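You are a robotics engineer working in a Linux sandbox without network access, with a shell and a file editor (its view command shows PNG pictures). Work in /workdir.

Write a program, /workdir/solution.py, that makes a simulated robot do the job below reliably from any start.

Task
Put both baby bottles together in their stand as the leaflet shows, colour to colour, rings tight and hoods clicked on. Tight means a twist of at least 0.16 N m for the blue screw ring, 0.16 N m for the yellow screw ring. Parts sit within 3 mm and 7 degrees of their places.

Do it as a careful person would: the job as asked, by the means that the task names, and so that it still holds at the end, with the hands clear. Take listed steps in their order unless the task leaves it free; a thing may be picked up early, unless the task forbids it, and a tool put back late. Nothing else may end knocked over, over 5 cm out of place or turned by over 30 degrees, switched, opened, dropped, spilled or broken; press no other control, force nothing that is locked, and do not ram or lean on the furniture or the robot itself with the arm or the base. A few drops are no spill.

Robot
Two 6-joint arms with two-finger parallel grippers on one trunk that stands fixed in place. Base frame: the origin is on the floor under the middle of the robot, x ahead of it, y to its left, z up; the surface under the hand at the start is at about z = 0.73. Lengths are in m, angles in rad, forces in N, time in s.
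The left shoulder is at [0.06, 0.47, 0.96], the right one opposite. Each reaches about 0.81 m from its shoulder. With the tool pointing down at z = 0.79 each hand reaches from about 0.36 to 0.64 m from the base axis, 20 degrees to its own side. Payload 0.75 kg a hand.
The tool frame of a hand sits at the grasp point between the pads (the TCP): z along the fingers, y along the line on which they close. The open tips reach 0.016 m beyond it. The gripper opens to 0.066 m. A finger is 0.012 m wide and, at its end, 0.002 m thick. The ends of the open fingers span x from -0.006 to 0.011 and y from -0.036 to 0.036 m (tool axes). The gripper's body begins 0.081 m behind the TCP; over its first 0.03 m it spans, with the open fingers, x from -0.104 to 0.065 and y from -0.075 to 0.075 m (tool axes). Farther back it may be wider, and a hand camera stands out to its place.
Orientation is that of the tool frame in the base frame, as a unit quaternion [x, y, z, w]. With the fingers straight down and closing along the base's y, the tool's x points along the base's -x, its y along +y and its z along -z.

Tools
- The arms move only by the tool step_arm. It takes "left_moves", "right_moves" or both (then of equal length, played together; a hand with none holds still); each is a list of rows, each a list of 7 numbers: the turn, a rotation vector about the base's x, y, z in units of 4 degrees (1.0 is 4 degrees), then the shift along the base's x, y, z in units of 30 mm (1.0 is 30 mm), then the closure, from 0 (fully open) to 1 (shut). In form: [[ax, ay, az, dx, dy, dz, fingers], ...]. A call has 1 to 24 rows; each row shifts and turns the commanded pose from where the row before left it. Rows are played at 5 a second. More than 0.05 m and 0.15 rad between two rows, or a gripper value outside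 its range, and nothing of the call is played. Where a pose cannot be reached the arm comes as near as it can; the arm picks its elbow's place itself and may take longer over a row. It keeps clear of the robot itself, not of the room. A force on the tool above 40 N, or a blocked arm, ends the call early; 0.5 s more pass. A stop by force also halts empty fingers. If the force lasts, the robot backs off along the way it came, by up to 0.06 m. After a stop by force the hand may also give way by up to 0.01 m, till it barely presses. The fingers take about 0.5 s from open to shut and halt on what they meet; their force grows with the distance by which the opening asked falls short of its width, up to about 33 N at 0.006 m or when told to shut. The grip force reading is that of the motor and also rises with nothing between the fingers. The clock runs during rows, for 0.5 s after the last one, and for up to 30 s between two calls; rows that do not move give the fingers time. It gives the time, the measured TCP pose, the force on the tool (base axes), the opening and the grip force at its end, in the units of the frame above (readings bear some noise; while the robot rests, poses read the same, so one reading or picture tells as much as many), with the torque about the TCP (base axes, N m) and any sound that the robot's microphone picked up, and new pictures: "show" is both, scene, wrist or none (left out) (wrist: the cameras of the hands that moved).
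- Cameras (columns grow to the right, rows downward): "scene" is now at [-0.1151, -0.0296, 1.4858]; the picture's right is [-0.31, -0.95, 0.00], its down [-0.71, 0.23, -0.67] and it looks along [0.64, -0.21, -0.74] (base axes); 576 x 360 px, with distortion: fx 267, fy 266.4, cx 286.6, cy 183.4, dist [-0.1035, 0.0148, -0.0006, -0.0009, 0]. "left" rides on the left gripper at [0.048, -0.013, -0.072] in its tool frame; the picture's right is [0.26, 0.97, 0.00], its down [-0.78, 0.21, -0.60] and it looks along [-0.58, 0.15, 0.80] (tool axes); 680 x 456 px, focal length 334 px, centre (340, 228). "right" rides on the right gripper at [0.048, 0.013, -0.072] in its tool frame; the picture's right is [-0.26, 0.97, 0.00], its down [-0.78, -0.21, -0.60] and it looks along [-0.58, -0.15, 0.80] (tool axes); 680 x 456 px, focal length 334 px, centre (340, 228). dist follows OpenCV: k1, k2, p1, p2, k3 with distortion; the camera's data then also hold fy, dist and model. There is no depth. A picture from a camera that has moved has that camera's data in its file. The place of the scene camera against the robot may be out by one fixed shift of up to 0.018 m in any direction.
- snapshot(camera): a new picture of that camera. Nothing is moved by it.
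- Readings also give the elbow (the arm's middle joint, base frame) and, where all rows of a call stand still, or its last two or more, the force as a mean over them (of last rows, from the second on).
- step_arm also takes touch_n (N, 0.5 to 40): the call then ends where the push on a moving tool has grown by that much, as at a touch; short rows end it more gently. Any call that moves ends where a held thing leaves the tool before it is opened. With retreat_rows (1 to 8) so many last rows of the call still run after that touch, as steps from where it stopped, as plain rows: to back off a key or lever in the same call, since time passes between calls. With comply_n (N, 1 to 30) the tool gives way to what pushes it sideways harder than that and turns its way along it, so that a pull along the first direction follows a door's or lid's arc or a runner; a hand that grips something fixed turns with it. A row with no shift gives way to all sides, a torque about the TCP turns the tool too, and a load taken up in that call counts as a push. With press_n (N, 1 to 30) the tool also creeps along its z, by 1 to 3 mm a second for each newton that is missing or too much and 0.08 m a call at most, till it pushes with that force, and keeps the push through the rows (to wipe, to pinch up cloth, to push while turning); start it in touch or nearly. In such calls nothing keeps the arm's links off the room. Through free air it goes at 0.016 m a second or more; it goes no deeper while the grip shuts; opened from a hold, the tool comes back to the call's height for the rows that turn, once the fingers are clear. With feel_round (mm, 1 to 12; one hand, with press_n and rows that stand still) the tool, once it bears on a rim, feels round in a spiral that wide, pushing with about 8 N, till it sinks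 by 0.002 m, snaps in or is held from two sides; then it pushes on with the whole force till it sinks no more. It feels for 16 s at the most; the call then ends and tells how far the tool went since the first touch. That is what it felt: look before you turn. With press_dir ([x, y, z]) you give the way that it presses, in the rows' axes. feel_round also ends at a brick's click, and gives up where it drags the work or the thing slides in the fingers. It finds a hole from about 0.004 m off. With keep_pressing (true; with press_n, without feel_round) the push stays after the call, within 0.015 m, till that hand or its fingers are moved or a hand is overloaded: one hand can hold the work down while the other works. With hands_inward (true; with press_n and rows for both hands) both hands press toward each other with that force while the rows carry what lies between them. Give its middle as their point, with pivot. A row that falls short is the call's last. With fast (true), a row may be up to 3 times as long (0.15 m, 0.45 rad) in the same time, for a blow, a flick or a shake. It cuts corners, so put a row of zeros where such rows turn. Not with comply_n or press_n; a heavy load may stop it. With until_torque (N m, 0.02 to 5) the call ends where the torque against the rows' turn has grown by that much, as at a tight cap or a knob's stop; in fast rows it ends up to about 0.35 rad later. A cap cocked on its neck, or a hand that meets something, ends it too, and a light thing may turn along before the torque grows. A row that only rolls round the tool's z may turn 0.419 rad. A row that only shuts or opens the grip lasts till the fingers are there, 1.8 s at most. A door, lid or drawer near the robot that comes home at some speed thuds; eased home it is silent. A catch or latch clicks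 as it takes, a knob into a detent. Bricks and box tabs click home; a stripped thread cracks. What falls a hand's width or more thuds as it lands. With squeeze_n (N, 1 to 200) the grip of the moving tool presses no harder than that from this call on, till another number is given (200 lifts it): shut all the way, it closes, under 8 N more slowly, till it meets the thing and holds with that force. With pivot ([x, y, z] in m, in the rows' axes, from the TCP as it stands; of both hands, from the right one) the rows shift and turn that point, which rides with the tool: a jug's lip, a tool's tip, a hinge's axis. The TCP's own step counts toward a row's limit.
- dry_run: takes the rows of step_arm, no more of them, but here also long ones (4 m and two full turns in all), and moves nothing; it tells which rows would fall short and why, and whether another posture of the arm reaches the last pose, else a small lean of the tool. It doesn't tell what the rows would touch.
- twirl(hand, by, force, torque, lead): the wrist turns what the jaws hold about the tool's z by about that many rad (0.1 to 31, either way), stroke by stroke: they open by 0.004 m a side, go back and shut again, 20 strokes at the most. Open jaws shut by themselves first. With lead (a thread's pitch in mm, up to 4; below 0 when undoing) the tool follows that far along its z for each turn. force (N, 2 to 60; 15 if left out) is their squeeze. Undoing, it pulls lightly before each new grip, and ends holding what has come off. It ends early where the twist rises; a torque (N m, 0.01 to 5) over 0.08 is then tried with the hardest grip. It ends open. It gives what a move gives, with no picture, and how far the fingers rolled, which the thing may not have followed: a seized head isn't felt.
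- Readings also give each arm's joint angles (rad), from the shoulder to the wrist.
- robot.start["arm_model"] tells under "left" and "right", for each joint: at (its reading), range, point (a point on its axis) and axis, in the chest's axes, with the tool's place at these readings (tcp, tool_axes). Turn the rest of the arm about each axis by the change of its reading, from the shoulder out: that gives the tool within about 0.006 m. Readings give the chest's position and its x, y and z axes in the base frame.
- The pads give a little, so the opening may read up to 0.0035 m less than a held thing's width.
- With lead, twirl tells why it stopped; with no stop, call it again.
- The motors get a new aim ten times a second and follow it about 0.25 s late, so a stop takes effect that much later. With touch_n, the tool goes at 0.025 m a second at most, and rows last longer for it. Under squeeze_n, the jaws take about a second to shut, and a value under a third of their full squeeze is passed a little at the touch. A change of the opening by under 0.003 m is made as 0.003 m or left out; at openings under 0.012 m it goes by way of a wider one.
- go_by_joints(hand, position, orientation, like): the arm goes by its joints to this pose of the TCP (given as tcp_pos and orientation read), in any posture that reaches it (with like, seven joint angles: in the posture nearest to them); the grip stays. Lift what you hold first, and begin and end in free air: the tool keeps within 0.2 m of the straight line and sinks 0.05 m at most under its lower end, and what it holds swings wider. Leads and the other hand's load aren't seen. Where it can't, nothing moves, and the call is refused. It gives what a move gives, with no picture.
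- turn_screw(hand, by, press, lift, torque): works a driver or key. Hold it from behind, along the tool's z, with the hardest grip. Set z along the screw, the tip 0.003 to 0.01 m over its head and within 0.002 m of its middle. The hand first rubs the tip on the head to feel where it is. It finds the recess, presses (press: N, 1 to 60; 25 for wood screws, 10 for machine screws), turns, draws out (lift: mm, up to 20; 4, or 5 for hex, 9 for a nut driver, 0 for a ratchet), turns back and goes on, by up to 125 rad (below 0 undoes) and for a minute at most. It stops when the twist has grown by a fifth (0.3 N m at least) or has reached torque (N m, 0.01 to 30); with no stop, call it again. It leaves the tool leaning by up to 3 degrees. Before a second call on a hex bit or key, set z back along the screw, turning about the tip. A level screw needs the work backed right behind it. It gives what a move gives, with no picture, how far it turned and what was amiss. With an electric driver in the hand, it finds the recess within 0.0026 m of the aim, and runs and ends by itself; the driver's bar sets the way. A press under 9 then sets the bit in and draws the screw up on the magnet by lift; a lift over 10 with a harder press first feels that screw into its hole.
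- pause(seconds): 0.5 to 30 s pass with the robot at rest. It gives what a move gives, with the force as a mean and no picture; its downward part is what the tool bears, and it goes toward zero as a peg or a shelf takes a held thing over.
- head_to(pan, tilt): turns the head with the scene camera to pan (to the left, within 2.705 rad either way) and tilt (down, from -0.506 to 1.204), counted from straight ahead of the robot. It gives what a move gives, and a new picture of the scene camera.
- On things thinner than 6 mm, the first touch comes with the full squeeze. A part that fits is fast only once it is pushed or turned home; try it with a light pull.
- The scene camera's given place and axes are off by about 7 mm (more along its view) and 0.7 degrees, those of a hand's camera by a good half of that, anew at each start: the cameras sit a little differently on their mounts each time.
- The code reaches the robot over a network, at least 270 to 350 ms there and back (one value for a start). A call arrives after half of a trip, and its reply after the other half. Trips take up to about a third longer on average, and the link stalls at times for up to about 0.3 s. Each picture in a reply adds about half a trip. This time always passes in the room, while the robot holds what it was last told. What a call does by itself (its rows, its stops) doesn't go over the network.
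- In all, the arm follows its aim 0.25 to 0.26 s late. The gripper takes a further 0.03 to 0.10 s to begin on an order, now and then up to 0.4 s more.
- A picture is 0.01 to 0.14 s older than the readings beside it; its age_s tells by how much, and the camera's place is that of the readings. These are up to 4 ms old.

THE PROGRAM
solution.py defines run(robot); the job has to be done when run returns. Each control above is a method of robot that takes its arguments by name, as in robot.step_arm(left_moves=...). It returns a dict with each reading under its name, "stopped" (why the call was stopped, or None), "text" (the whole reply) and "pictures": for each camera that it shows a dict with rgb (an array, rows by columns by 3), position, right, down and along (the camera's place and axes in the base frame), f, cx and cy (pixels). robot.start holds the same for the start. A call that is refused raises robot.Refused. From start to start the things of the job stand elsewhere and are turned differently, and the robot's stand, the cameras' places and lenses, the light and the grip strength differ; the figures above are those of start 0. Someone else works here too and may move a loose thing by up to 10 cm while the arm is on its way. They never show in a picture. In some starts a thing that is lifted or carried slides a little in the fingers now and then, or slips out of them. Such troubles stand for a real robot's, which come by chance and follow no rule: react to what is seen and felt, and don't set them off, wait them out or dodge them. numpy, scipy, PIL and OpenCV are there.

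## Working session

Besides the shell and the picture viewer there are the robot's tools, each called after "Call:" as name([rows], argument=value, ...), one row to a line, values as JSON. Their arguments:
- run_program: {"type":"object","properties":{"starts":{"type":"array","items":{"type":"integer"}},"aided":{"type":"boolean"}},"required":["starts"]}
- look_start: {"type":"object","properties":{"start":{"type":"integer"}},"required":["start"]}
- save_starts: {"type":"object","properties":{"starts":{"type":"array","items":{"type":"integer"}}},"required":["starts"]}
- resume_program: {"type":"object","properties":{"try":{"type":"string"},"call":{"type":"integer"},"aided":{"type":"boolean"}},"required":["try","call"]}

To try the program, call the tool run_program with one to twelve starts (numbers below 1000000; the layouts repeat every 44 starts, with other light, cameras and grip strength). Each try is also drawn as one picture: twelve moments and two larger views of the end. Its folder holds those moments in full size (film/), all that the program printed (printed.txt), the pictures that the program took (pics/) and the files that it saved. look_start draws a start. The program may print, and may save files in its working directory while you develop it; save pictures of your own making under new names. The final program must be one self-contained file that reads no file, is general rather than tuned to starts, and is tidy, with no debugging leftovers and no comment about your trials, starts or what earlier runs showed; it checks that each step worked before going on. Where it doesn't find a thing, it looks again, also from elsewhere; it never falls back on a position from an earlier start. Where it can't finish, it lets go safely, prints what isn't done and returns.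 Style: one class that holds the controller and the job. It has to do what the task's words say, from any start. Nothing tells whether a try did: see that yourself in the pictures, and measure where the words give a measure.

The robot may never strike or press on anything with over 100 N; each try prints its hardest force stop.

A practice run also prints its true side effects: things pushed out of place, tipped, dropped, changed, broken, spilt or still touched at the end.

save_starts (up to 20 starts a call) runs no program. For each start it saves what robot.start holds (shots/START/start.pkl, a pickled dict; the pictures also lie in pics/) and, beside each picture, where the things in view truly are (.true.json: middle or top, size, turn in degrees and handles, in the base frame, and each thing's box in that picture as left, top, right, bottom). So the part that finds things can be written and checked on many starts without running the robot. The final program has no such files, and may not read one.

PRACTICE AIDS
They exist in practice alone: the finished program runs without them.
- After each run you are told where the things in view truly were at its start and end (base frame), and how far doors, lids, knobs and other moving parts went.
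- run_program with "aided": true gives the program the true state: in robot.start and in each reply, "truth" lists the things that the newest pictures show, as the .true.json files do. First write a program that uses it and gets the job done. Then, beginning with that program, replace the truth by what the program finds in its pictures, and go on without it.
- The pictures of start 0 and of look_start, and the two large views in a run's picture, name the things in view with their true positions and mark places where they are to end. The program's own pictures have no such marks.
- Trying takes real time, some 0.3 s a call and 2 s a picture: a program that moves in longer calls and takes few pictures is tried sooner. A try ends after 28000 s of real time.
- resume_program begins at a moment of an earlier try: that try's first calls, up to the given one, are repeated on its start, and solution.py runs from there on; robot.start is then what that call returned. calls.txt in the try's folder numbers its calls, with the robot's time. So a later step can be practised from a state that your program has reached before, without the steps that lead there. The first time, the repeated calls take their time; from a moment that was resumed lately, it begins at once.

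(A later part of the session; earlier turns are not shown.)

```bash
cd /workdir; cat dev/p1.py
```

```text
"""Puts two baby bottles together in their stand: bottles, teats, screw rings, hoods.

The hand cameras calibrate the arms against the parts. Every part is then fitted to the pictures
as a solid of revolution: before it is gripped, while it is held, and after it is let go.
"""
from types import SimpleNamespace

import cv2
import numpy as np
from scipy.spatial.transform import Rotation

UP = np.array([0.0, 0.0, 1.0])
TABLE_Z, BOARD_Z = 0.73, 0.74
LEAFLET = 0.23  # How far behind the board's middle the leaflet may stand.
WORK_AREA = np.array([[0.16, -0.66], [0.70, 0.45]])

SHOULDER = {"left": np.array([0.06, 0.47, 0.96]), "right": np.array([0.06, -0.47, 0.96])}
PARK = {"left": np.array([0.30, 0.44, 1.05]), "right": np.array([0.30, -0.47, 1.05])}
HEAD_POSES = ((-0.1, 0.85), (0.1, 0.95), (-0.3, 0.95))
UPPER_ARM, FOREARM, HAND, UPPER_ARM_BEND = 0.30594, 0.30, 0.1997, 0.1974
REACH, OPENING = 0.593, 0.066
FINGERTIP, TIP_WIDTH = np.array([0.0037, 0.0, 0.016]), 0.01  # The middle of the fingers' ends, in the tool frame.
CHEST_X, CHEST_Z = 0.252, 1.02
JOINT_RANGE = np.array([[-2.2, -0.3, 0.1, -1.9, 0.3, -2.85], [2.2, 1.2, 2.6, 1.9, 2.1, 2.85]])
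SAG, RUN_UP = np.array([0, 0.013, 0.004, 0, 0, 0]), np.array([0, 0.04, 0.02, 0, 0, 0])
STIFFNESS = np.array([120.0, 230.0, 200.0, 25.0, 40.0, 15.0])
# Joint offsets, the camera's shift and turn on its mount, the shift of the arm's base.
CALIBRATION_SPREAD = np.array([.012, .008, .008, .04, .04, .05] + [.004] * 3 + [.007] * 3 + [.007, .004, .002])

COLOURS = ("blue", "yellow", "tan", "green", "white", "dark")
DARK = COLOURS.index("dark")
SILHOUETTE, HOLE, CREASE = range(3)
SOCKET_AT = {"blue": np.array([0, 0.055, 0.008]), "yellow": np.array([0, -0.055, 0.008])}

# Where the fingers take a part. Heights count from its foot: low is where the fingertips end, and the fingers cross
# the axis a depth behind their tips. A hold with bother serves only to get a part out of an awkward place.
HOLDS = {name: SimpleNamespace(low=low, depth=depth, width=width, squeeze=squeeze, bother=bother)
         for name, low, depth, width, squeeze, bother in (
             ("body", 0.058, 0.012, 0.054, 20, 0), ("dome", 0.0135, 0.006, 0.0316, 6, 0), ("nipple", 0.036, 0.006, 0.0128, 6, 0.5),
             ("flange", 0.004, 0.006, 0.0428, 6, 0.5), ("rim", 0.003, 0.006, 0.054, 33, 0), ("collar", 0.017, 0.006, 0.0472, 200, 0.5),
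             ("skirt", 0.008, 0.010, 0.0531, 10, 0), ("crown", 0.02, 0.006, 0.0525, 10, 0.5), ("top", 0.048, 0.0, 0.0, 200, 0))}

# In the leaflet's order. Seat is the height over the bottle's foot at which the part is let go; it is lined up for the
# last time at gap over that, and is clear of everything under it at clear. Sway is how far a picture may turn it in
# the fingers, slack how far it may slide in them, and rests are the tilts at which it can lie.
PARTS = {
    "bottle": SimpleNamespace(holds=["body"], seat=0.0, gap=0.036, clear=0.045, within=0.0012, tries=2,
                              sway=0.08, slack=0.018, rests=(1.57, np.pi)),
    "teat": SimpleNamespace(holds=["dome", "nipple", "flange"], seat=0.1058, gap=0.011, clear=0.035, within=0.0007, tries=2,
                            sway=0.08, slack=0.006, rests=(0.96, 1.97)),
    "ring": SimpleNamespace(holds=["rim", "collar"], seat=0.107, gap=0.013, clear=0.056, within=0.0006, tries=4,
                            sway=0.08, slack=0.004, rests=(1.57, np.pi)),
    "hood": SimpleNamespace(holds=["skirt", "crown"], seat=0.1148, gap=0.012, clear=0.050, within=0.0007, tries=1,
                            sway=0.004, slack=0.012, rests=(1.57, np.pi)),
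}
ORDER = [(kind, colour) for kind in PARTS for colour in SOCKET_AT]
SOFT = ("teat", "hood")
RING_HOME, PITCH, TWIST = 0.1005, 0.003, 0.16
# A ring's turn counts in degrees from where its thread takes. The push on it keeps the bottle from turning along, but
# makes the thread prone to jam, so it is light where the ring comes down on the teat and grows with the twist.
ROW_TURN, FEEL_FROM, FLANGE_FROM, SEAT_FROM = 7.7, 600, 700, 840
PUSH_BY_TURN, MOST_FORCE = ((660, 690, 790, 860), (22, 15, 15, 25)), 35
LEANS, SPINS, RELAY_EFFORT = np.arange(-13, 14) * 0.2, np.arange(24) * np.pi / 12, 0.5


# Geometry

def unit(v):
    return v / np.maximum(np.linalg.norm(v, axis=-1, keepdims=True), 1e-12)


def sigmoid(x):
    return 1 / (1 + np.exp(-np.clip(x, -30, 30)))


def turn(vector):
    return cv2.Rodrigues(np.asarray(vector, float))[0]


def turn_of(matrix):
    return Rotation.from_matrix(matrix).as_rotvec()


def about_y(a):
    c, s = np.cos(a), np.sin(a)
    return np.array([[c, 0, s], [0, 1, 0], [-s, 0, c]])


def about_z(a):
    c, s = np.cos(a), np.sin(a)
    return np.array([[c, -s, 0], [s, c, 0], [0, 0, 1]])


def turn_between(a, b):
    axis = np.cross(a, b)
    if np.linalg.norm(axis) < 1e-9:
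        return np.eye(3) if a @ b > 0 else about_y(np.pi)
    return turn(unit(axis) * np.arctan2(np.linalg.norm(axis), a @ b))


def tilt_of(axes):
    return np.arccos(np.clip(axes[2, 2], -1, 1))


def compose(a, b):
    """The pose b, given in the frame a, in the frame that a is given in. A pose is a point and axes."""
    return a[0] + a[1] @ b[0], a[1] @ b[1]


def invert(pose):
    return -pose[0] @ pose[1], pose[1].T


def raised(pose, height):
    return pose[0] + height * UP, pose[1]


def spun(pose, angle):
    return pose[0], pose[1] @ about_z(angle)


def ring_height(turned):
    """How high a ring's foot is over its bottle's after so many degrees."""
    return np.clip(PARTS["ring"].seat - PITCH * turned / 360, RING_HOME, PARTS["ring"].seat)


def bearing(hand, p):
    return np.arctan2(p[1] - SHOULDER[hand][1], p[0] - SHOULDER[hand][0])


# The arm

def tool_axes(heading, lean):
    """Fingers down, closing across the heading, their tips leaning along it."""
    return about_z(heading) @ about_y(np.pi - lean)


def grasp_of(hold, lean):
    """The tool's pose in the frame of a part that it grips."""
    depth = max(hold.depth, 0.009 * np.sin(lean) ** 4)
    crossing = hold.low + TIP_WIDTH / 2 * abs(np.sin(lean)) + depth * max(np.cos(lean), 0)
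    axes = tool_axes(0, lean)
    return crossing * UP + depth * axes[:, 2] - axes @ FINGERTIP, axes


def forward(hand, q):
    waist = about_z(q[0])
    forearm = waist @ about_y(q[1] + q[2])
    axes = forearm @ about_z(q[3]) @ about_y(q[4]) @ about_z(q[5])
    elbow = SHOULDER[hand] + UPPER_ARM * waist @ about_y(q[1] + UPPER_ARM_BEND)[:, 2]
    return elbow + FOREARM * forearm[:, 2] + HAND * axes[:, 2], axes


def inverse(hand, p, axes, reach=UPPER_ARM + FOREARM - 1e-4):
    wrist = p - HAND * axes[:, 2] - SHOULDER[hand]
    d = np.clip(np.linalg.norm(wrist), 0.05, reach)
    waist = np.arctan2(wrist[1], wrist[0])
    slope = np.arctan2(np.hypot(wrist[0], wrist[1]), wrist[2])
    upper = slope - np.arccos((UPPER_ARM ** 2 + d * d - FOREARM ** 2) / (2 * UPPER_ARM * d))
    fore = slope + np.arccos((FOREARM ** 2 + d * d - UPPER_ARM ** 2) / (2 * FOREARM * d))
    rest = (about_z(waist) @ about_y(fore)).T @ axes
    roll, pitch = np.arctan2(rest[1, 2], rest[0, 2]), np.arccos(np.clip(rest[2, 2], -1, 1))
    rest = (about_z(roll) @ about_y(pitch)).T @ rest
    shoulder = upper - UPPER_ARM_BEND
    return np.array([waist, shoulder, fore - shoulder, roll, pitch, np.arctan2(rest[1, 0], rest[0, 0])])


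def jacobian(hand, q):
    p, axes = forward(hand, q)
    moved = [forward(hand, q + d) for d in np.eye(6) * 1e-5]
    return np.column_stack([np.r_[a - p, turn_of(b @ axes.T)] for a, b in moved]) / 1e-5


def camera_mount(hand):
    side = 1 if hand == "right" else -1
    right, along = unit(np.array([-0.256 * side, 0.9666, 0])), unit(np.array([-0.5767, -0.153 * side, 0.8027]))
    down = unit(np.cross(along, right))
    return np.array([0.0485, 0.013 * side, -0.0724]), np.column_stack([np.cross(down, along), down, along])


def gripper_points():
    """Points that span the open gripper, in its tool frame."""
    fingers = [FINGERTIP + (edge * (TIP_WIDTH / 2 + 0.21 * s), side * (OPENING / 2 + thick), -s)
               for s in np.arange(0, 0.09, 0.011) for side in (-1, 1) for edge in (-1, 1) for thick in (0, 0.003 + 0.38 * s)]
    boxes = [((-0.035, -0.075, -0.12), (0.035, 0.075, -0.081)), ((-0.104, -0.045, -0.13), (0.04, 0.045, -0.081)),
             ((0.035, -0.035, -0.12), (0.07, 0.035, -0.068)), ((-0.05, -0.04, -0.22), (0.04, 0.04, -0.13))]
    grids = [np.meshgrid(*(np.linspace(a, b, 2 + int((b - a) / 0.03)) for a, b in zip(*box))) for box in boxes]
    return np.vstack([fingers] + [np.reshape(grid, (3, -1)).T for grid in grids])


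GRIPPER = gripper_points()


# The things

def lathe(points, creases=()):
    """A solid of revolution from its section in mm, listed outward along the foot and then upward."""
    rz = np.array(points, float) / 1000
    sides = np.diff(rz, axis=0)
    normal = np.unwrap(np.arctan2(-sides[:, 0], sides[:, 1]))
    samples = [[*(rz[i] + t * side), normal[i]] for i, side in enumerate(sides)
               for t in np.linspace(0, 1, int(np.ceil(np.linalg.norm(side) / 0.003)) + 1)]
    radius, height = rz.max(0)
    section = np.zeros((int(height * 4000) + 4, int(radius * 4000) + 4), np.uint8)
    cv2.fillPoly(section, [np.round(rz * 64000).astype(np.int32)], 1, shift=4)
    section = cv2.erode(section, np.ones((3, 3), np.uint8), borderType=cv2.BORDER_REPLICATE) > 0
    hull = [(r * np.cos(a), r * np.sin(a), z) for r, z in rz if r > 0 for a in np.arange(12) * np.pi / 6]
    return SimpleNamespace(round=True, radius=radius, height=height, samples=np.array(samples), section=section,
                           hull=np.array(hull), creases=[(*rz[i], normal[i - 1], normal[i]) for i in creases])


def slab(length, width, height):
    return SimpleNamespace(round=False, half=np.array([length, width]) / 2000, height=height / 1000)


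SHAPES = {
    "bottle": lathe([(0, 0), (24, 0), (27, 3), (27, 89.5), (21.2, 101), (21.2, 112), (18.8, 112), (18.8, 4), (0, 4)], (5, 6)),
    "teat": lathe([(0, 0), (17, 0), (17, 6.4), (21.4, 6.4), (21.4, 9.5), (15.8, 9.5), (15.8, 20), (14.1, 26.2), (10.4, 31),
                   (5.5, 33.5), (6.4, 43.5), (5.4, 47.1), (2.9, 49.1), (0, 49.5)], (4,)),
    "ring": lathe([(22.5, 15.3), (22.5, 0), (27.1, 0), (27.1, 14), (23.6, 14), (23.6, 21), (16.5, 21), (16.5, 15.3),
                   (22.5, 15.3)], (3, 5, 6)),
    "hood": lathe([(0, 0), (26.8, 0), (26, 30.2), (21.2, 42), (13.6, 47.5), (0, 48)]),
    "socket": lathe([(28, 0), (31.5, 0), (31.5, 30), (28, 30), (28, 0)], (2, 3)),
    "stand": slab(90, 200, 8),
    "board": slab(300, 560, 10),
}


def make_thing(kind, colour, p=(0, 0, 0), axes=np.eye(3)):
    pieces = [(SHAPES[kind], colour, np.zeros(3))]
    if kind == "stand":
        pieces += [(SHAPES["socket"], shade, at) for shade, at in SOCKET_AT.items()]
    return SimpleNamespace(kind=kind, colour=colour, name=f"{colour} {kind}", p=np.array(p, float), R=np.array(axes),
                           shape=SHAPES[kind], pieces=pieces, squash=np.ones(3), prior=None, shifted=0)


def middle_of(thing):
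    return thing.p + thing.R[:, 2] * thing.shape.height / 2


def lowest(thing):
    return thing.p[2] + (thing.shape.hull @ thing.R[2]).min()


def highest(thing):
    return max(thing.p[2] + ((shape.hull + offset) @ thing.R[2]).max() for shape, _, offset in thing.pieces if shape.round)


def set_prior(thing, shift, tilt):
    """How far a thing may be from its present pose, along and about its own axes, in m and rad."""
    spread = np.r_[np.broadcast_to(shift, 3), np.broadcast_to(tilt, 2), 1e-3 if thing.shape.round else 0.1]
    thing.prior = thing.p.copy(), thing.R.copy(), spread


def distance_to(thing, points):
    """The least distance of the points from the boxes and cylinders that enclose a thing."""
    least = np.inf
    for shape, _, offset in thing.pieces:
        local = (points - thing.p) @ thing.R - offset
        aside = np.hypot(local[:, 0], local[:, 1]) - shape.radius if shape.round else (abs(local[:, :2]) - shape.half).max(1)
        beyond = abs(local[:, 2] - shape.height / 2) - shape.height / 2
        least = min(least, np.where((aside > 0) & (beyond > 0), np.hypot(aside, beyond), np.maximum(aside, beyond)).min())
    return least


def hidden_by(shape, points, eye):
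    """Which points the solid hides from the eye, both in the solid's frame."""
    hidden = np.zeros(len(points), bool)
    length = np.linalg.norm(eye - points, axis=1)
    d = (eye - points) / length[:, None]
    a = (d[:, :2] ** 2).sum(1) + 1e-12
    b = (points[:, :2] * d[:, :2]).sum(1)
    root = b * b - a * ((points[:, :2] ** 2).sum(1) - shape.radius ** 2)
    half = np.sqrt(np.maximum(root, 0))
    rise = np.where(abs(d[:, 2]) < 1e-9, 1e-9, d[:, 2])
    low, high = np.sort([-points[:, 2] / rise, (shape.height - points[:, 2]) / rise], axis=0)
    enter = np.maximum(np.maximum((-b - half) / a, low), 0.0008)
    leave = np.minimum(np.minimum((half - b) / a, high), length)
    k = np.flatnonzero((root > 0) & (leave > enter))
    if len(k):
        steps = enter[k, None] + (leave - enter)[k, None] * np.linspace(0, 1, 40)
        at = points[k, None] + steps[..., None] * d[k, None]
        r = np.minimum((np.hypot(at[..., 0], at[..., 1]) * 4000 + 0.5).astype(int), shape.section.shape[1] - 1)
        z = (at[..., 2] * 4000 + 0.5).astype(int)
        hidden[k] = (shape.section[np.clip(z, 0, shape.section.shape[0] - 1), r] & (z > 0)).any(1)
    return hidden


def slab_contour(shape, eye):
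    points, normals = [], []
    for axis in (0, 1):
        for side in (-1, 1):
            if side * eye[axis] < shape.half[axis]:
                along = np.arange(0.008 - shape.half[1 - axis], shape.half[1 - axis] - 0.007, 0.006)
                edge = np.full((len(along), 3), shape.height)
                edge[:, axis], edge[:, 1 - axis] = side * shape.half[axis], along
                normal = unit(np.cross(np.eye(3)[1 - axis], edge - eye))
                points.append(edge)
                normals.append(normal * np.sign(normal[:, axis] * side)[:, None])
    points = np.vstack(points)
    return points, np.vstack(normals), np.full(len(points), SILHOUETTE)


def contour(shape, eye, count):
    """Edge points as the eye sees them, the normals of their planes of sight, and the kind of each edge."""
    if not shape.round:
        return slab_contour(shape, eye)
    distance, facing_eye = max(np.hypot(eye[0], eye[1]), 1e-6), np.arctan2(eye[1], eye[0])
    r, z, angle = shape.samples.T
    nr, nz = np.cos(angle), np.sin(angle)
    phi = (np.arange(count) + 0.5) * 2 * np.pi / count - np.pi
    facing = nr[:, None] * (distance * np.cos(phi) - r[:, None]) + (nz * (eye[2] - z))[:, None]
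    step = np.hypot(np.diff(r), np.diff(z))
    i, j = np.nonzero((facing[:-1] * facing[1:] < 0) & ((step < 1e-9) & (np.diff(angle) > 0))[:, None])
    t = facing[i, j] / (facing[i, j] - facing[i + 1, j])
    cosine = (nr * r - nz * (eye[2] - z)) / np.maximum(nr * distance, 1e-9)
    k = np.flatnonzero((abs(cosine) < 1) & (np.r_[0, step] > 1e-9))
    at = np.r_[i, k, k]
    around = np.r_[phi[j], np.arccos(cosine[k]), -np.arccos(cosine[k])] + facing_eye
    outward = np.r_[nr[i] * (1 - t) + nr[i + 1] * t, nr[k], nr[k]]
    upward = np.r_[nz[i] * (1 - t) + nz[i + 1] * t, nz[k], nz[k]]
    points = [np.column_stack([r[at] * np.cos(around), r[at] * np.sin(around), z[at]])]
    normals = [unit(np.column_stack([outward * np.cos(around), outward * np.sin(around), upward]))]
    for radius, height, *faces in shape.creases:
        seen = [np.cos(a) * (distance * np.cos(phi) - radius) + np.sin(a) * (eye[2] - height) > 0 for a in faces]
        around = phi[seen[0] & seen[1]] + facing_eye
        circle = np.column_stack([radius * np.cos(around), radius * np.sin(around), np.full(len(around), height)])
        points.append(circle)
        normal = unit(np.cross(np.cross(UP, circle), circle - eye))
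        normals.append(np.where(normal[:, 2:] < 0, normal, -normal))
    points, normals = np.vstack(points), np.vstack(normals)
    edge = np.r_[np.where(outward < -0.01, HOLE, SILHOUETTE), np.full(len(points) - len(at), CREASE)]
    k = ~hidden_by(shape, points + normals * (edge != CREASE)[:, None] * 0.0002, eye)
    return points[k], normals[k], edge[k]


# Pictures

def colour_maps(rgb):
    """How much each pixel looks like each of COLOURS, from 0 to 255, once the light's cast is taken out."""
    smooth = cv2.GaussianBlur(rgb.astype(np.float32), (0, 0), 1.0)
    logs, light = np.log(smooth + 5), smooth.mean(2)
    red, blue = logs[..., 0] - logs[..., 1], logs[..., 2] - logs[..., 1]
    grey = (abs(red - 0.03) < 0.13) & (abs(blue + 0.1) < 0.14)
    grey &= light > 0.6 * np.percentile(light[::4, ::4], 97)
    cast = (np.median(red[grey]), np.median(blue[grey])) if grey.sum() > 2000 else (0.03, -0.1)
    red, blue = red - np.float32(cast[0]), blue - np.float32(cast[1])
    light = light / np.float32(np.percentile(light[grey], 70) if grey.sum() > 2000 else 125)
    vivid = sigmoid((np.hypot(red, blue) - 0.2) / 0.03) * sigmoid((light - 0.13) / 0.015)
    maps = [sigmoid((blue - red - 0.3) / 0.04) * sigmoid((blue - 0.04) / 0.03),
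            sigmoid((-blue - 0.44) / 0.04) * sigmoid((red + 0.06) / 0.03),
            sigmoid((red - 0.11) / 0.015) * sigmoid((blue + 0.48) / 0.03) * sigmoid((-blue - 0.17) / 0.03),
            sigmoid((-red - 0.17) / 0.03) * sigmoid((-0.03 - blue) / 0.03),
            sigmoid((light - 0.5) / 0.05) * (1 - vivid),
            sigmoid((0.32 - light) / 0.025) * (1 - vivid)]
    return (np.array(maps) * 255).astype(np.uint8)


def project(view, points):
    local = (points - view.p) @ view.R
    return local[..., :2] / np.maximum(local[..., 2:], 1e-3) * view.f + view.centre


def on_level(view, pixels, z):
    """Where the rays through these pixels reach the height z."""
    rays = np.column_stack([(pixels - view.centre) / view.f, np.ones(len(pixels))]) @ view.R.T
    return view.p + rays * (z - view.p[2]) / np.minimum(rays[:, 2:], -1e-3)


def pixels_per_metre(view, p):
    return view.f / max((p - view.p) @ view.R[:, 2], 0.06)


def likeness(view, colour, pixels):
    """The colour maps at these pixels, from 0 to 1; outside the picture all counts as hidden."""
    x, y = np.rint(pixels[..., 0]).astype(int), np.rint(pixels[..., 1]).astype(int)
    height, width = view.maps.shape[1:]
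    inside = (x >= 0) & (y >= 0) & (x < width) & (y < height)
    value = view.maps[colour, np.clip(y, 0, height - 1), np.clip(x, 0, width - 1)] / np.float32(255)
    return np.where(inside, value, np.equal(colour, DARK))


def covered(view, things, margin=5):
    """The pixels that the round pieces of these things take up."""
    mask = np.zeros(view.maps.shape[1:], np.uint8)
    for thing in things:
        for shape, _, offset in thing.pieces:
            if shape.round and (thing.p + thing.R @ offset - view.p) @ view.R[:, 2] > 0.02:
                pixels = project(view, (shape.hull + offset) @ thing.R.T + thing.p)
                cv2.fillConvexPoly(mask, cv2.convexHull(np.clip(pixels, -5000, 5000).astype(np.int32)), 1)
    return cv2.dilate(mask, np.ones((2 * margin + 1,) * 2, np.uint8)) > 0


def outline(view, thing, others=(), count=60):
    """The edges of a thing that the view should show, less what the others hide."""
    eye = (view.p - thing.p) @ thing.R / thing.squash
    parts = []
    for shape, colour, offset in thing.pieces:
        points, normals, edge = contour(shape, eye - offset, count)
        parts.append((points + offset, normals, edge, np.full(len(points), COLOURS.index(colour)), np.full(len(points), len(parts))))
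    points, normals, edge, colour, piece = (np.concatenate(x) for x in zip(*parts))
    points, normals = points * thing.squash, normals / thing.squash
    world = points @ thing.R.T + thing.p
    pixels = project(view, world)
    size = np.array(view.maps.shape[:0:-1])
    depth = (world - view.p) @ view.R[:, 2]
    k = (pixels > 3).all(1) & (pixels < size - 4).all(1) & (depth > 0.02)
    sight = unit(thing.p - view.p)
    for other in [thing] + view.held + [other for other in others if other is not thing]:
        if thing.shape.round and np.linalg.norm(np.cross(other.p - view.p, sight)) > 0.2:
            continue
        for index, (shape, _, offset) in enumerate(other.pieces):
            free = k & (piece != index) if other is thing else k
            if shape.round and free.any():
                k[free] = ~hidden_by(shape, (world[free] - other.p) @ other.R - offset, (view.p - other.p) @ other.R - offset)
    return SimpleNamespace(points=points[k], pixels=pixels[k], depth=depth[k], edge=edge[k], colour=colour[k],
                           normals=unit((normals[k] @ thing.R.T @ view.R)[:, :2]))


def match_edges(view, thing, others, span):
    """Looks across each expected edge, span pixels either way, for the edge in the picture."""
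    line = outline(view, thing, others)
    if not len(line.points):
        return None
    step = 0.5 if span <= 4 else 1.0
    offsets = np.arange(-span - step, span + step + 0.01, step)
    across, along = line.normals[:, None], line.normals[:, None, ::-1] * [-1, 1]
    at = line.pixels[:, None] + offsets[:, None] * across
    inner, outer = (sum(cv2.remap(view.image, (at + d * across + k * along).astype(np.float32), None, cv2.INTER_LINEAR,
                                  borderMode=cv2.BORDER_REPLICATE) / np.float32(300) for k in (-1.5, 0, 1.5)) for d in (-0.8, 0.8))
    slope = np.linalg.norm(inner - outer, axis=2)
    contrast = slope / (np.linalg.norm(inner + outer, axis=2) / 2 + 30)
    under_gloss = np.maximum(2.5, 0.0015 * view.f / line.depth)[:, None, None]
    own_inside, own_deeper, own_outside = (likeness(view, line.colour[:, None], at + d * across) for d in (-2.5, -under_gloss, 2.5))
    clear = 1 - likeness(view, DARK, at + 3 * across)
    darker_outside = (inner - outer).sum(2) > 0
    plausible = np.maximum(own_inside, 0.8 * own_deeper) * np.choose(line.edge[:, None], [
        (1 - 0.6 * own_outside) * clear, np.maximum(darker_outside, 1 - own_outside), darker_outside * own_outside])
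    peak = np.zeros(slope.shape, bool)
    peak[:, 1:-1] = (slope[:, 1:-1] >= slope[:, :-2]) & (slope[:, 1:-1] > slope[:, 2:])
    score = peak * plausible * np.minimum(contrast / 0.12, 1 + contrast) * np.exp(-0.5 * (offsets / span) ** 2)
    i, j = np.arange(len(at)), np.clip(score.argmax(1), 1, len(offsets) - 2)
    before, top, after = slope[i, j - 1], slope[i, j], slope[i, j + 1]
    shift = offsets[j] + step * np.clip(0.5 * (before - after) / np.minimum(before - 2 * top + after, -1e-6), -0.5, 0.5)
    k = score[i, j] > 0.12
    inward = np.where(line.edge == HOLE, -1, 1)[:, None]
    visible = (line.edge != CREASE) & (likeness(view, DARK, line.pixels + 3 * inward * line.normals) < 0.5)
    near = abs(shift) < np.maximum(1.8, 0.00045 * view.f / line.depth)
    weights = np.minimum(score[i, j], 1)[k]
    return SimpleNamespace(view=view, thing=thing, points=line.points[k], normals=line.normals[k], scale=span / 4,
                           pixels=(line.pixels + shift[:, None] * line.normals)[k],
                           weights=weights * 4 / max(1, np.sqrt(weights.sum() / 12)) / max(1, span / 2) ** 2,
                           expected=visible.sum(), confirmed=(visible & k & near).sum())


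def match_blob(view, thing, others, distance):
    """The shift in the picture, by up to that distance, at which the thing's silhouette best encloses its colour."""
    line = outline(view, thing, others, 32)
    k = np.flatnonzero((line.edge != CREASE) & (line.colour < 3))
    if len(k) < 12:
        return None
    k = k[::1 + len(k) // 70]
    span = min(distance * pixels_per_metre(view, thing.p), 80)
    step = max(2, span / 12)
    steps = np.arange(-(span // step), span // step + 1) * step
    shifts = np.stack(np.meshgrid(steps, steps), -1).reshape(-1, 1, 2)
    inner, outer = (line.pixels[k] + d * max(3, step) * line.normals[k] + shifts for d in (-1, 1))
    score = ((likeness(view, line.colour[k], inner) - likeness(view, line.colour[k], outer))
             * (1 - likeness(view, DARK, outer))).mean(1)
    best = np.argmax(score - 0.05 * (shifts[:, 0] ** 2).sum(1) / span ** 2)
    if score[best] < 0.25:
        return None
    middle = line.points[k].mean(0)
    pixel = project(view, middle @ thing.R.T + thing.p) + shifts[best, 0]
    return SimpleNamespace(view=view, thing=thing, points=np.array([middle] * 2), normals=np.eye(2), scale=2 * step,
                           pixels=np.array([pixel] * 2), weights=np.full(2, score[best] / 4), score=score[best],
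                           shift=shifts[best, 0], count=(line.edge != CREASE).sum())


def twist_equations(match):
    """Normal equations of a match for a shift and a turn of its thing about the base's origin."""
    view, thing = match.view, match.thing
    world = match.points @ thing.R.T + thing.p
    local = (world - view.p) @ view.R
    miss = ((project(view, world) - match.pixels) * match.normals).sum(1)
    depth = np.maximum(local[:, 2:], 0.01)
    slant = -(match.normals * local[:, :2] / depth).sum(1)
    gradient = np.column_stack([match.normals, slant]) * view.f / depth @ view.R.T
    rows = np.column_stack([gradient, np.cross(world, gradient)])
    weights = match.weights / (1 + (miss / match.scale) ** 2)
    return (rows.T * weights) @ rows, rows.T @ (weights * miss)


def twist_about(p, axes):
    """Maps a shift of p along the given axes and a turn about them to a twist about the origin."""
    return np.block([[axes, np.cross(p, axes.T).T], [np.zeros((3, 3)), axes]])
```

```bash
cd /workdir; cat dev/p2.py
```

```text
class BottleJob:
    """The controller and the job. A step that fails raises RuntimeError; the job then looks again and retries."""

    def __init__(self, robot):
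        self.robot, self.reading = robot, robot.start
        self.arms = {hand: SimpleNamespace(calibration=np.zeros(15), aim=forward(hand, self.joints(hand) - SAG),
                                           closure=0.0, load=None, grasp=None, hold=None, taken_at=0.0, origin=None)
                     for hand in SHOULDER}
        self.rng = np.random.default_rng(0)
        self.head, self.scene_error = HEAD_POSES[0], np.zeros(6)
        self.board, self.stand = make_thing("board", "green"), make_thing("stand", "white")
        self.loose = [make_thing(kind, "tan" if kind == "teat" else colour) for kind, colour in ORDER]
        self.things = []
        self.stacks = {}
        self.threads = {colour: SimpleNamespace(turned=0.0, way=1, stalls=0, jams=0, back_to=0.0, seat_from=SEAT_FROM,
                                                running=[], twist=0.0) for colour in SOCKET_AT}
        self.sounds = ""

    # Kinematics

    def joints(self, hand):
        axes = Rotation.from_quat(self.reading[hand + "_orientation"]).as_matrix()
        return inverse(hand, np.array(self.reading[hand + "_tcp_pos"]), axes)

    def tool(self, hand, q=None, calibration=None):
        """The true pose of the tool at these joint readings."""
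        c = self.arms[hand].calibration if calibration is None else calibration
        p, axes = forward(hand, (self.joints(hand) if q is None else q) + c[:6])
        return p + c[12:], axes

    def camera(self, hand, q, calibration=None):
        c = self.arms[hand].calibration if calibration is None else calibration
        offset, mount = camera_mount(hand)
        return compose(self.tool(hand, q, c), (offset + c[6:9], turn(c[9:12]) @ mount))

    def joints_for(self, hand, pose):
        c = self.arms[hand].calibration
        return inverse(hand, pose[0] - c[12:], pose[1], REACH + 0.006) - c[:6]

    def line(self, hand, pose, step=0.03, start=None):
        """Joint waypoints along a straight line of the tool."""
        p, axes = start or self.tool(hand)
        shift, rotation = pose[0] - p, turn_of(pose[1] @ axes.T)
        count = int(max(1, np.ceil(np.linalg.norm(shift) / step), np.ceil(np.linalg.norm(rotation) / 0.1)))
        return [self.joints_for(hand, (p + shift * t, turn(rotation * t) @ axes)) for t in np.arange(1, count + 1) / count]

    @staticmethod
    def sweep(hand, start, end):
        """Joint waypoints along a straight line of the joints."""
        poses = [forward(hand, start + (end - start) * t) for t in np.linspace(0, 1, 9)]
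        need = max(max(np.linalg.norm(b[0] - a[0]) / 0.028, np.linalg.norm(turn_of(b[1] @ a[1].T)) / 0.11)
                   for a, b in zip(poses, poses[1:]))
        count = int(np.ceil(8 * need)) or 1
        return [start + (end - start) * (i + 1) / count for i in range(count)]

    # Room to move

    def ground(self, points):
        on_board = (abs((points - self.board.p) @ self.board.R)[..., :2] < self.board.shape.half).all(-1)
        return np.where(on_board, BOARD_Z, TABLE_Z)

    def others(self, *ignored):
        return [thing for thing in self.things if not any(thing is other for other in (self.board, *ignored))]

    def room(self, pose, obstacles, extra=()):
        """The least distance of the open gripper, and of extra points on it, from the table, the leaflet and the obstacles."""
        local = np.vstack([GRIPPER, *extra])
        points = local @ pose[1].T + pose[0]
        over = points[:, 2] - self.ground(points)
        over += np.where(local[:, 2] > -0.01, np.minimum(4 * over, 0.012), 0)
        before_leaflet = self.board.p[0] + LEAFLET + 0.6 * (points[:, 2] - TABLE_Z) - points[:, 0]
        near = [thing for thing in obstacles if np.linalg.norm(thing.p - pose[0]) < 0.35]
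        return min(over.min(), before_leaflet.min() + 0.01, *(distance_to(thing, points) for thing in near))

    def load_points(self, hand):
        arm = self.arms[hand]
        return [arm.load.shape.hull @ arm.grasp[1] + invert(arm.grasp)[0]] if arm.load else []

    def strain(self, hand, pose):
        """How awkward a pose is for the arm; infinite where it can't take it."""
        reach = np.linalg.norm(pose[0] - self.arms[hand].calibration[12:] - HAND * pose[1][:, 2] - SHOULDER[hand])
        body = pose[0] - 0.14 * pose[1][:, 2]
        before_chest = body[0] - CHEST_X + max(0, body[2] - CHEST_Z) * 5
        if reach > REACH or before_chest < 0:
            return np.inf
        q = self.joints_for(hand, pose)
        if (q < JOINT_RANGE[0]).any() or (q > JOINT_RANGE[1]).any():
            return np.inf
        return 8 * max(0, reach - 0.56, 0.02 - before_chest) + 0.6 * max(0, 0.6 - q[4]) + 0.1 * abs(q[3]) + 0.1 * abs(q[5])

    def effort(self, hand, pose, rise, obstacles, limit=3.0):
        """The cost of coming down to a pose from that far above it; infinite beyond the limit."""
        cost = (np.pi - tilt_of(pose[1])) ** 2
        for height in (0, rise):
            cost += self.strain(hand, raised(pose, height)) / 2 if cost < limit else np.inf
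        if cost < limit:
            room = min(self.room(raised(pose, height), obstacles) for height in (0, 0.025))
            cost += 60 * max(0, 0.015 - room) if room > 0.004 else np.inf
        return cost if cost < limit else np.inf

    # Motion

    def command_for(self, hand, q, press=0.0):
        """The pose to ask for so that the soft joints rest at q and press down with that force."""
        give = jacobian(hand, q)[2] * press / STIFFNESS if press else 0
        return forward(hand, q - SAG - give)

    def follow(self, hand, path, rest=0, press=0.0, **options):
        """Plays joint waypoints, then that many rows at rest."""
        arm, rows = self.arms[hand], []
        for q, force in zip(path, np.broadcast_to(press, len(path))):
            (p, axes), arm.aim = arm.aim, self.command_for(hand, q, force)
            row = np.r_[turn_of(arm.aim[1] @ axes.T), arm.aim[0] - p]
            count = 1 + int(max(np.linalg.norm(row[:3]) / 0.145, np.linalg.norm(row[3:]) / 0.048))
            rows += [[*(row / count / np.repeat([np.radians(4), 0.03], 3)).tolist(), arm.closure]] * count
        rows += [[0.0] * 6 + [arm.closure]] * rest
        for first in range(0, len(rows), 24):
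            self.reading = self.robot.step_arm(**{hand + "_moves": rows[first:first + 24]}, **options)
            self.log(hand)  #D
            self.sounds += " ".join(line for line in self.reading["text"].splitlines() if line.startswith("heard"))
            if self.reading["stopped"] or "out of reach" in self.reading["text"]:
                arm.aim = forward(hand, self.joints(hand))
                raise RuntimeError(f"the {hand} arm stopped short: {self.reading['stopped'] or 'out of reach'}")

    def grip(self, hand, closure, **options):
        self.arms[hand].closure = closure
        self.follow(hand, [], rest=1, **options)
        return self.reading[hand + "_gripper_width"]

    def trim(self, hand, pose, point=np.zeros(3), gain=1.0):
        """Takes the tool's miss of a pose as an error of the command; gives the miss at a point of the tool."""
        arm, (p, axes), (now, now_axes) = self.arms[hand], pose, self.tool(hand)
        miss = p + axes @ point - now - now_axes @ point
        rotation = turn_of(axes @ now_axes.T)
        rotation *= gain * (np.linalg.norm(rotation) > 0.012)
        arm.aim = arm.aim[0] - gain * miss + np.cross(rotation, axes @ point), turn(-rotation) @ arm.aim[1]
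        return miss

    def settle(self, hand, pose, point=np.zeros(3), within=0.001, level=0.003):
        """Comes down to a pose, always the same way for the joints' friction, till a point of the tool is in place."""
        arm = self.arms[hand]
        p, axes = self.tool(hand, self.joints_for(hand, pose) - RUN_UP)
        back = p - pose[0] + HAND * (pose[1] - axes)[:, 2]
        start = pose[0] + 0.025 * back / back[2] + 0.01 * unit(np.cross(UP, pose[0] - SHOULDER[hand])), pose[1]
        corner = pose[0] + 0.014 * back / back[2], pose[1]
        for attempt in range(5):
            path = self.line(hand, start, 0.015)
            self.follow(hand, path + path[-1:] + self.line(hand, corner, 0.004, start) + self.line(hand, pose, 0.0025, corner), 1)
            miss = self.trim(hand, pose, point, 0)
            askew = np.linalg.norm(turn_of(pose[1] @ self.tool(hand)[1].T))
            self.note(f"      settle {attempt} miss {np.round(miss * 1000, 1)} {askew:.3f}")  #D
            if np.linalg.norm(miss[:2]) < within and abs(miss[2]) < level and askew < 0.02:
                arm.aim = arm.aim[0] - miss[2] * UP, arm.aim[1]
                return
            self.trim(hand, pose, point, 0.7 if attempt else 1.0)
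        if np.linalg.norm(miss) > 0.006:
            raise RuntimeError(f"the {hand} hand doesn't come to its place")

    def travel(self, hand, goal):
        """Goes to a pose in free air, no higher than the things on the way ask for."""
        start, extra, obstacles = self.tool(hand), self.load_points(hand), self.others(self.arms[hand].load)
        wanted = min(0.022, self.room(goal, obstacles, extra) - 0.003)
        for lift in np.arange(0, 0.3, 0.02):
            first = raised(start, lift)
            last = raised(goal, max(0, first[0][2] - goal[0][2]) if lift else 0)
            across = self.sweep(hand, self.joints_for(hand, first), self.joints_for(hand, last))
            if all(self.room(pose, obstacles, extra) > wanted for pose in [first] + [self.tool(hand, q) for q in across]):
                break
        else:
            raise RuntimeError(f"the {hand} hand finds no free way")
        rise = self.line(hand, first, 0.015, start) if lift else []
        descent = self.line(hand, goal, 0.02, last) if last[0][2] > goal[0][2] else []
        self.follow(hand, rise + rise[-1:] + across + across[-1:] * 2 + descent, rest=1)
        if np.linalg.norm(self.tool(hand)[0] - goal[0]) > 0.04:
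            raise RuntimeError(f"the {hand} hand was held up on its way")

    def park(self, hand):
        if np.linalg.norm(self.tool(hand)[0] - PARK[hand]) > 0.04:
            self.travel(hand, (PARK[hand], tool_axes(0, 0)))

    def make_way_for(self, hand):
        self.park("left" if hand == "right" else "right")

    # Seeing

    def scene_view(self):
        self.reading = self.robot.head_to(pan=self.head[0], tilt=self.head[1])
        picture = self.reading["pictures"]["scene"]
        rgb = np.asarray(picture["rgb"])
        view = SimpleNamespace(hand=None, f=2 * picture["f"], centre=np.array(rgb.shape[1::-1]) - 0.5, error=self.scene_error)
        lens = np.array([[picture["f"], 0, picture["cx"] - 0.5], [0, picture.get("fy", picture["f"]), picture["cy"] - 0.5], [0, 0, 1]])
        straight = np.array([[view.f, 0, view.centre[0]], [0, view.f, view.centre[1]], [0, 0, 1]])
        lookup = cv2.initUndistortRectifyMap(lens, np.array(picture.get("dist", np.zeros(5)), float), None, straight,
                                             (2 * rgb.shape[1], 2 * rgb.shape[0]), cv2.CV_32FC1)
        view.given = np.array(picture["position"]), self.camera_axes(picture)
        return self.develop(view, cv2.remap(rgb, *lookup, cv2.INTER_CUBIC))

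    def hand_view(self, hand):
        self.follow(hand, [], rest=1, show="wrist")
        picture = self.reading["pictures"][hand]
        view = SimpleNamespace(hand=hand, f=picture["f"], centre=np.array([picture["cx"], picture["cy"]]) - 0.5, error=np.zeros(6))
        view.q = inverse(hand, np.array(self.reading[hand + "_tcp_pos"]), self.camera_axes(picture) @ camera_mount(hand)[1].T)
        return self.develop(view, np.asarray(picture["rgb"]))

    @staticmethod
    def camera_axes(picture):
        return Rotation.from_matrix(np.column_stack([picture["right"], picture["down"], picture["along"]])).as_matrix()

    def develop(self, view, rgb):
        self.keep(view, rgb)  #D
        view.image = (cv2.GaussianBlur(rgb.astype(np.float32), (0, 0), 0.7) * 100).astype(np.uint16)
        view.maps, view.held = colour_maps(rgb), []
        self.aim_view(view)
        return view

    def aim_view(self, view):
        p, axes = self.camera(view.hand, view.q) if view.hand else view.given
        view.p, view.R = p + view.error[:3], turn(view.error[3:]) @ axes

    def look_around(self, hand, points):
        """A picture of each point that the hand can get a view of, each from another side."""
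        self.make_way_for(hand)
        views = []
        for point in points:
            for _ in range(200):
                heading = bearing(hand, point) + self.rng.uniform(-0.7, 0.7)
                axes = tool_axes(heading, self.rng.uniform(-0.1, 0.55)) @ about_z(self.rng.choice([-1.4, -0.7, 0, 0, 0.7, 1.4]))
                sight = axes @ [self.rng.uniform(-0.5, -0.25), self.rng.uniform(-0.2, 0.2), 1]
                offset = axes @ camera_mount(hand)[0]
                height = max(0.92, point[2] + 0.1) + self.rng.uniform(0, 0.06)
                pose = point + sight * (height + offset[2] - point[2]) / sight[2] - offset, axes
                if self.strain(hand, pose) < 0.45 and self.room(pose, self.others()) > 0.035:
                    self.travel(hand, pose)
                    views.append(self.hand_view(hand))
                    break
        return views

    def look_beside(self, hand, pose):
        """Two pictures of what lies under a pose, past the fingers and their load."""
        across = unit(pose[1][:, 1] * [1, 1, 0])
        backward = np.cross(UP, across) * (0.015 + 0.1 * pose[1][2, 0])
        obstacles, views = self.others(self.arms[hand].load), []
        for side in (1, -1, 0.5, -0.5, 0):
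            choices = [(pose[0] + 0.065 * side * across + share * backward + lift * UP, pose[1])
                       for share in (1, 0, -1) for lift in np.arange(0, 0.1, 0.015)]
            free = [p for p in choices if self.strain(hand, p) < np.inf and self.room(p, obstacles, self.load_points(hand)) > 0.018]
            if free and len(views) < 2:
                self.travel(hand, free[0])
                views.append(self.inspect(hand) if self.arms[hand].load else self.hand_view(hand))
        return views or [self.hand_view(hand)]

    def adjust(self, matches, things, calibrate=False):
        """One Gauss-Newton step on the things' poses and, if asked, on the arms' calibration and each view's own error."""
        matches = [match for match in matches if match is not None and len(match.points)]
        views = list({id(match.view): match.view for match in matches}.values()) if calibrate else []
        column, spreads, misses = {}, [], []

        def add(key, spread, miss):
            column[key] = slice(len(spreads), len(spreads) + len(spread))
            spreads.extend(spread)
            misses.extend(miss)

        for thing in things:
            p, axes, spread = thing.prior
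            rotation = turn_of(turn_between(axes[:, 2], thing.R[:, 2]) if thing.shape.round else thing.R @ axes.T)
            add(id(thing), spread, np.r_[(thing.p - p) @ thing.R, rotation @ thing.R])
        for hand in self.arms if calibrate else ():
            add(hand, CALIBRATION_SPREAD, self.arms[hand].calibration)
        for view in views:
            add(id(view), np.repeat((0.0003, 0.001) if view.hand else (0.015, 0.015), 3), view.error)
        normal = np.diag(np.array(spreads) ** -2.0)
        gradient = normal @ misses
        motions = {}
        for view in views:
            motion = np.zeros((6, len(spreads)))
            motion[:, column[id(view)]] = np.eye(6)
            if view.hand:
                p, axes = self.camera(view.hand, view.q)
                for i, d in enumerate(np.eye(15) * 1e-5):
                    moved, turned = self.camera(view.hand, view.q, self.arms[view.hand].calibration + d)
                    motion[:, column[view.hand].start + i] = np.r_[moved - p, turn_of(turned @ axes.T)] / 1e-5
            motions[id(view)] = twist_about(view.p, np.eye(3)) @ motion
        for match in matches:
            motion = -motions[id(match.view)] if calibrate else np.zeros((6, len(spreads)))
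            motion[:, column[id(match.thing)]] = twist_about(match.thing.p, match.thing.R)
            square, slope = twist_equations(match)
            used = np.flatnonzero(motion.any(0))
            normal[np.ix_(used, used)] += motion[:, used].T @ square @ motion[:, used]
            gradient += motion.T @ slope
        step = -np.linalg.solve(normal, gradient)
        for thing in things:
            change = step[column[id(thing)]]
            thing.p, thing.R = thing.p + thing.R @ change[:3], thing.R @ turn(change[3:])
        for hand in self.arms if calibrate else ():
            self.arms[hand].calibration = self.arms[hand].calibration + step[column[hand]]
        for view in views:
            view.error = view.error + step[column[id(view)]]
            self.aim_view(view)

    def fit(self, views, things, distances=(), spans=(10, 6, 4, 3, 2), calibrate=False):
        """Fits the things to the pictures, by colour within the distances, then by edges within the spans.

        Gives the share of each one's outline that the pictures confirm."""
        for distance in distances:
            matches = [match_blob(view, thing, self.things, distance) for view in views for thing in things]
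            for _ in range(6 if calibrate else 3):
                self.adjust(matches, things, calibrate)
            for view in views:
                self.aim_view(view)
        for span in spans:
            matches = [match_edges(view, thing, self.things, span) for view in views for thing in things]
            for _ in range(3):
                self.adjust(matches, things, calibrate)
        own = [[match for match in matches if match is not None and match.thing is thing] for thing in things]
        return [sum(match.confirmed for match in some) / max(30, sum(match.expected for match in some)) for some in own]

    def refine(self, thing, views, shift, tilt):
        """Fits a thing that should be near its pose, searching ever wider till it fits well; gives the best share."""
        set_prior(thing, shift, tilt)
        fits = []
        for distances, spans in (((), (8, 5, 3, 2)), ((), (24, 16, 10, 6, 4, 3, 2)), ((0.012,), (12, 8, 5, 3, 2))):
            thing.p, thing.R = thing.prior[:2]
            fits.append((*self.fit(views, [thing], distances, spans), thing.p, thing.R))
            if fits[-1][0] > 0.85:
                break
        share, thing.p, thing.R = max(fits, key=lambda fit: fit[0])
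        return share

    def knows(self, thing):
        return any(thing is other for other in self.things)

    def forget(self, thing):
        self.things = [other for other in self.things if other is not thing]

    def near_edge(self, p):
        outside = (abs((p - self.board.p) @ self.board.R)[:2] - self.board.shape.half).max()
        return abs(outside) < 0.03

    def guesses(self, view, thing, attitudes):
        """Poses on the table at which the thing would explain a patch of its colour, best first."""
        shape, colour, offset = thing.pieces[-1]
        patches = np.where(covered(view, self.things), 0, view.maps[COLOURS.index(colour)])
        scale = pixels_per_metre(view, on_level(view, view.centre[None], BOARD_Z)[0].clip([0.2, -0.5, 0], [0.6, 0.3, 1]))
        step = max(3, int(0.014 * scale))
        rows, columns = np.nonzero(cv2.blur(patches, (3 * step, 3 * step))[::step, ::step] > 50)
        pixels = np.column_stack([columns, rows]) * step
        found = []
        for axes in attitudes:
            middle = axes @ (offset + UP * shape.height / 2)
            foot = -(shape.hull @ axes[2]).min() if thing.shape.round else 0
            places = on_level(view, pixels, BOARD_Z + foot + middle[2])
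            for pixel, place in zip(pixels, places):
                if (place[:2] > WORK_AREA[0]).all() and (place[:2] < [self.board.p[0] + LEAFLET, WORK_AREA[1, 1]]).all():
                    level = self.ground(place) + foot + middle[2]
                    thing.p, thing.R = on_level(view, pixel[None], level)[0] - middle, axes
                    match = match_blob(view, thing, self.things, 0.009)
                    if match is not None:
                        p = on_level(view, (pixel + match.shift)[None], level)[0] - middle
                        found.append((match.score * min(1, match.count / 30), p, axes))
        best = []
        for _, p, axes in sorted(found, key=lambda guess: -guess[0]):
            if len(best) < 3 and all(np.linalg.norm(p - a) > 0.015 or np.linalg.norm(axes - b) > 0.9 for a, b in best):
                best.append((p, axes))
        return best

    def locate(self, thing, views):
        """Fits a thing that is roughly placed; one that seems to stand flat is set on what it stands on."""
        flat = not thing.shape.round or (not any(view.hand for view in views) and tilt_of(thing.R) < 0.01)
        set_prior(thing, [0.012, 0.012, 0.0005 if flat else 0.005], 0.003 if flat else 0.25)
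        share, = self.fit(views, [thing], (0.012,), (12, 8, 6, 4, 3, 2))
        if not flat and tilt_of(thing.R) < 0.07 and abs(lowest(thing) - self.ground(thing.p)) < 0.004:
            thing.p, thing.R = np.r_[middle_of(thing)[:2], self.ground(thing.p)], np.eye(3)
            set_prior(thing, [0.003, 0.003, 0.0003], 0.001)
            share, = self.fit(views, [thing], spans=(4, 3, 2))
        return share

    def search(self, thing, views, enough, fallen=False):
        """Looks for a thing among what the known things don't explain, and adds it to them if it is found."""
        self.forget(thing)
        attitudes = [about_z(a) for a in SPINS] if thing.kind == "stand" else [np.eye(3)]
        if fallen:
            attitudes += [about_z(a) @ about_y(tilt) for tilt in PARTS[thing.kind].rests for a in SPINS[::2 if tilt < 3 else 24]]
        best, before = (0, thing.p, thing.R), (thing.p, thing.R)
        for view in views:
            for thing.p, thing.R in self.guesses(view, thing, attitudes):
                share = self.locate(thing, views)
                self.note(f"      guess {thing.name} {share:.2f} {np.round(thing.p, 3)} {tilt_of(thing.R):.2f}")  #D
                best = max(best, (share, thing.p, thing.R), key=lambda fit: fit[0])
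                if share > 0.88:
                    break
            if best[0] > 0.8:
                break
        thing.p, thing.R = best[1:] if best[0] > enough else before
        if best[0] > enough:
            self.things.append(thing)
        return best[0] > enough

    def search_missing(self, views):
        for enough, fallen in ((0.78, False), (0.55, True)):
            for part in self.loose:
                if not self.knows(part):
                    self.search(part, views, enough, fallen)

    def find_board(self, scene):
        rows, columns = np.nonzero(cv2.erode(scene.maps[COLOURS.index("green")], np.ones((3, 3), np.uint8)) > 150)
        points = on_level(scene, np.column_stack([columns, rows]), BOARD_Z)[:, :2]
        points = points[(points > WORK_AREA[0]).all(1) & (points < WORK_AREA[1]).all(1)]
        if len(points) < 2000:
            return False
        low, high = np.percentile(points, [0.5, 99.5], axis=0)
        self.board.p, self.board.R = np.r_[(low + high) / 2, TABLE_Z], np.eye(3)
        set_prior(self.board, [0.02, 0.02, 0.0005], 0.002)
        self.fit([scene], [self.board], spans=(20, 12, 6, 3))
        self.things = [self.board]
        return True

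    def overview(self, scene):
        if not (self.find_board(scene) and self.search(self.stand, [scene], 0.35)):
            return False
        for part in self.loose:
            self.search(part, [scene], 0.45)
        return True

    def calibrate(self, views, distances):
        """Fits both arms and all known things to the pictures together, and drops the things that they don't bear out."""
        for thing in self.things:
            level = not thing.shape.round or (tilt_of(thing.R) < 0.05 and not self.near_edge(thing.p))
            set_prior(thing, [0.02, 0.02, 0.0004 if level else 0.006], 0.002 if level else 0.2)
        shares = self.fit(views, self.things, distances, (10, 6, 4, 3, 2) if distances else (4, 3, 2), calibrate=True)
        self.note("calibrate " + " ".join(f"{t.name} {s:.2f}" for t, s in zip(self.things, shares)))  #D
        self.things = [thing for thing, share in zip(self.things, shares) if share > (0.78 if distances else 0.55) or not thing.shape.round]
        return np.median(shares) > 0.5

    def identify(self, scene, views):
        """Calibrates the arms and finds the parts."""
        if not self.calibrate([scene] + views, (0.035, 0.012)):
            return False
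        self.search_missing(views)
        self.calibrate([scene] + views, ())
        self.scene_error = scene.error
        for part in self.loose:
            if self.knows(part):
                self.locate(part, views)
        return True

    def survey(self):
        for hand in self.arms:
            self.travel(hand, (PARK[hand], tool_axes(0, 0)))
        for self.head in HEAD_POSES:
            scene = self.scene_view()
            if not self.overview(scene):
                continue
            views = []
            for hand, side in (("right", -1), ("left", 1)):
                places = np.column_stack([np.resize([0.05, -0.04, 0.1], 9), side * np.linspace(0.24, -0.08, 9), np.full(9, 0.03)])
                views += self.look_around(hand, self.board.p + places)
            self.dump_survey(scene, views)  #D
            if self.identify(scene, views):
                return
            for arm in self.arms.values():
                arm.calibration = np.zeros(15)
            self.park("left")
        raise RuntimeError("the stand and the parts weren't found")
```

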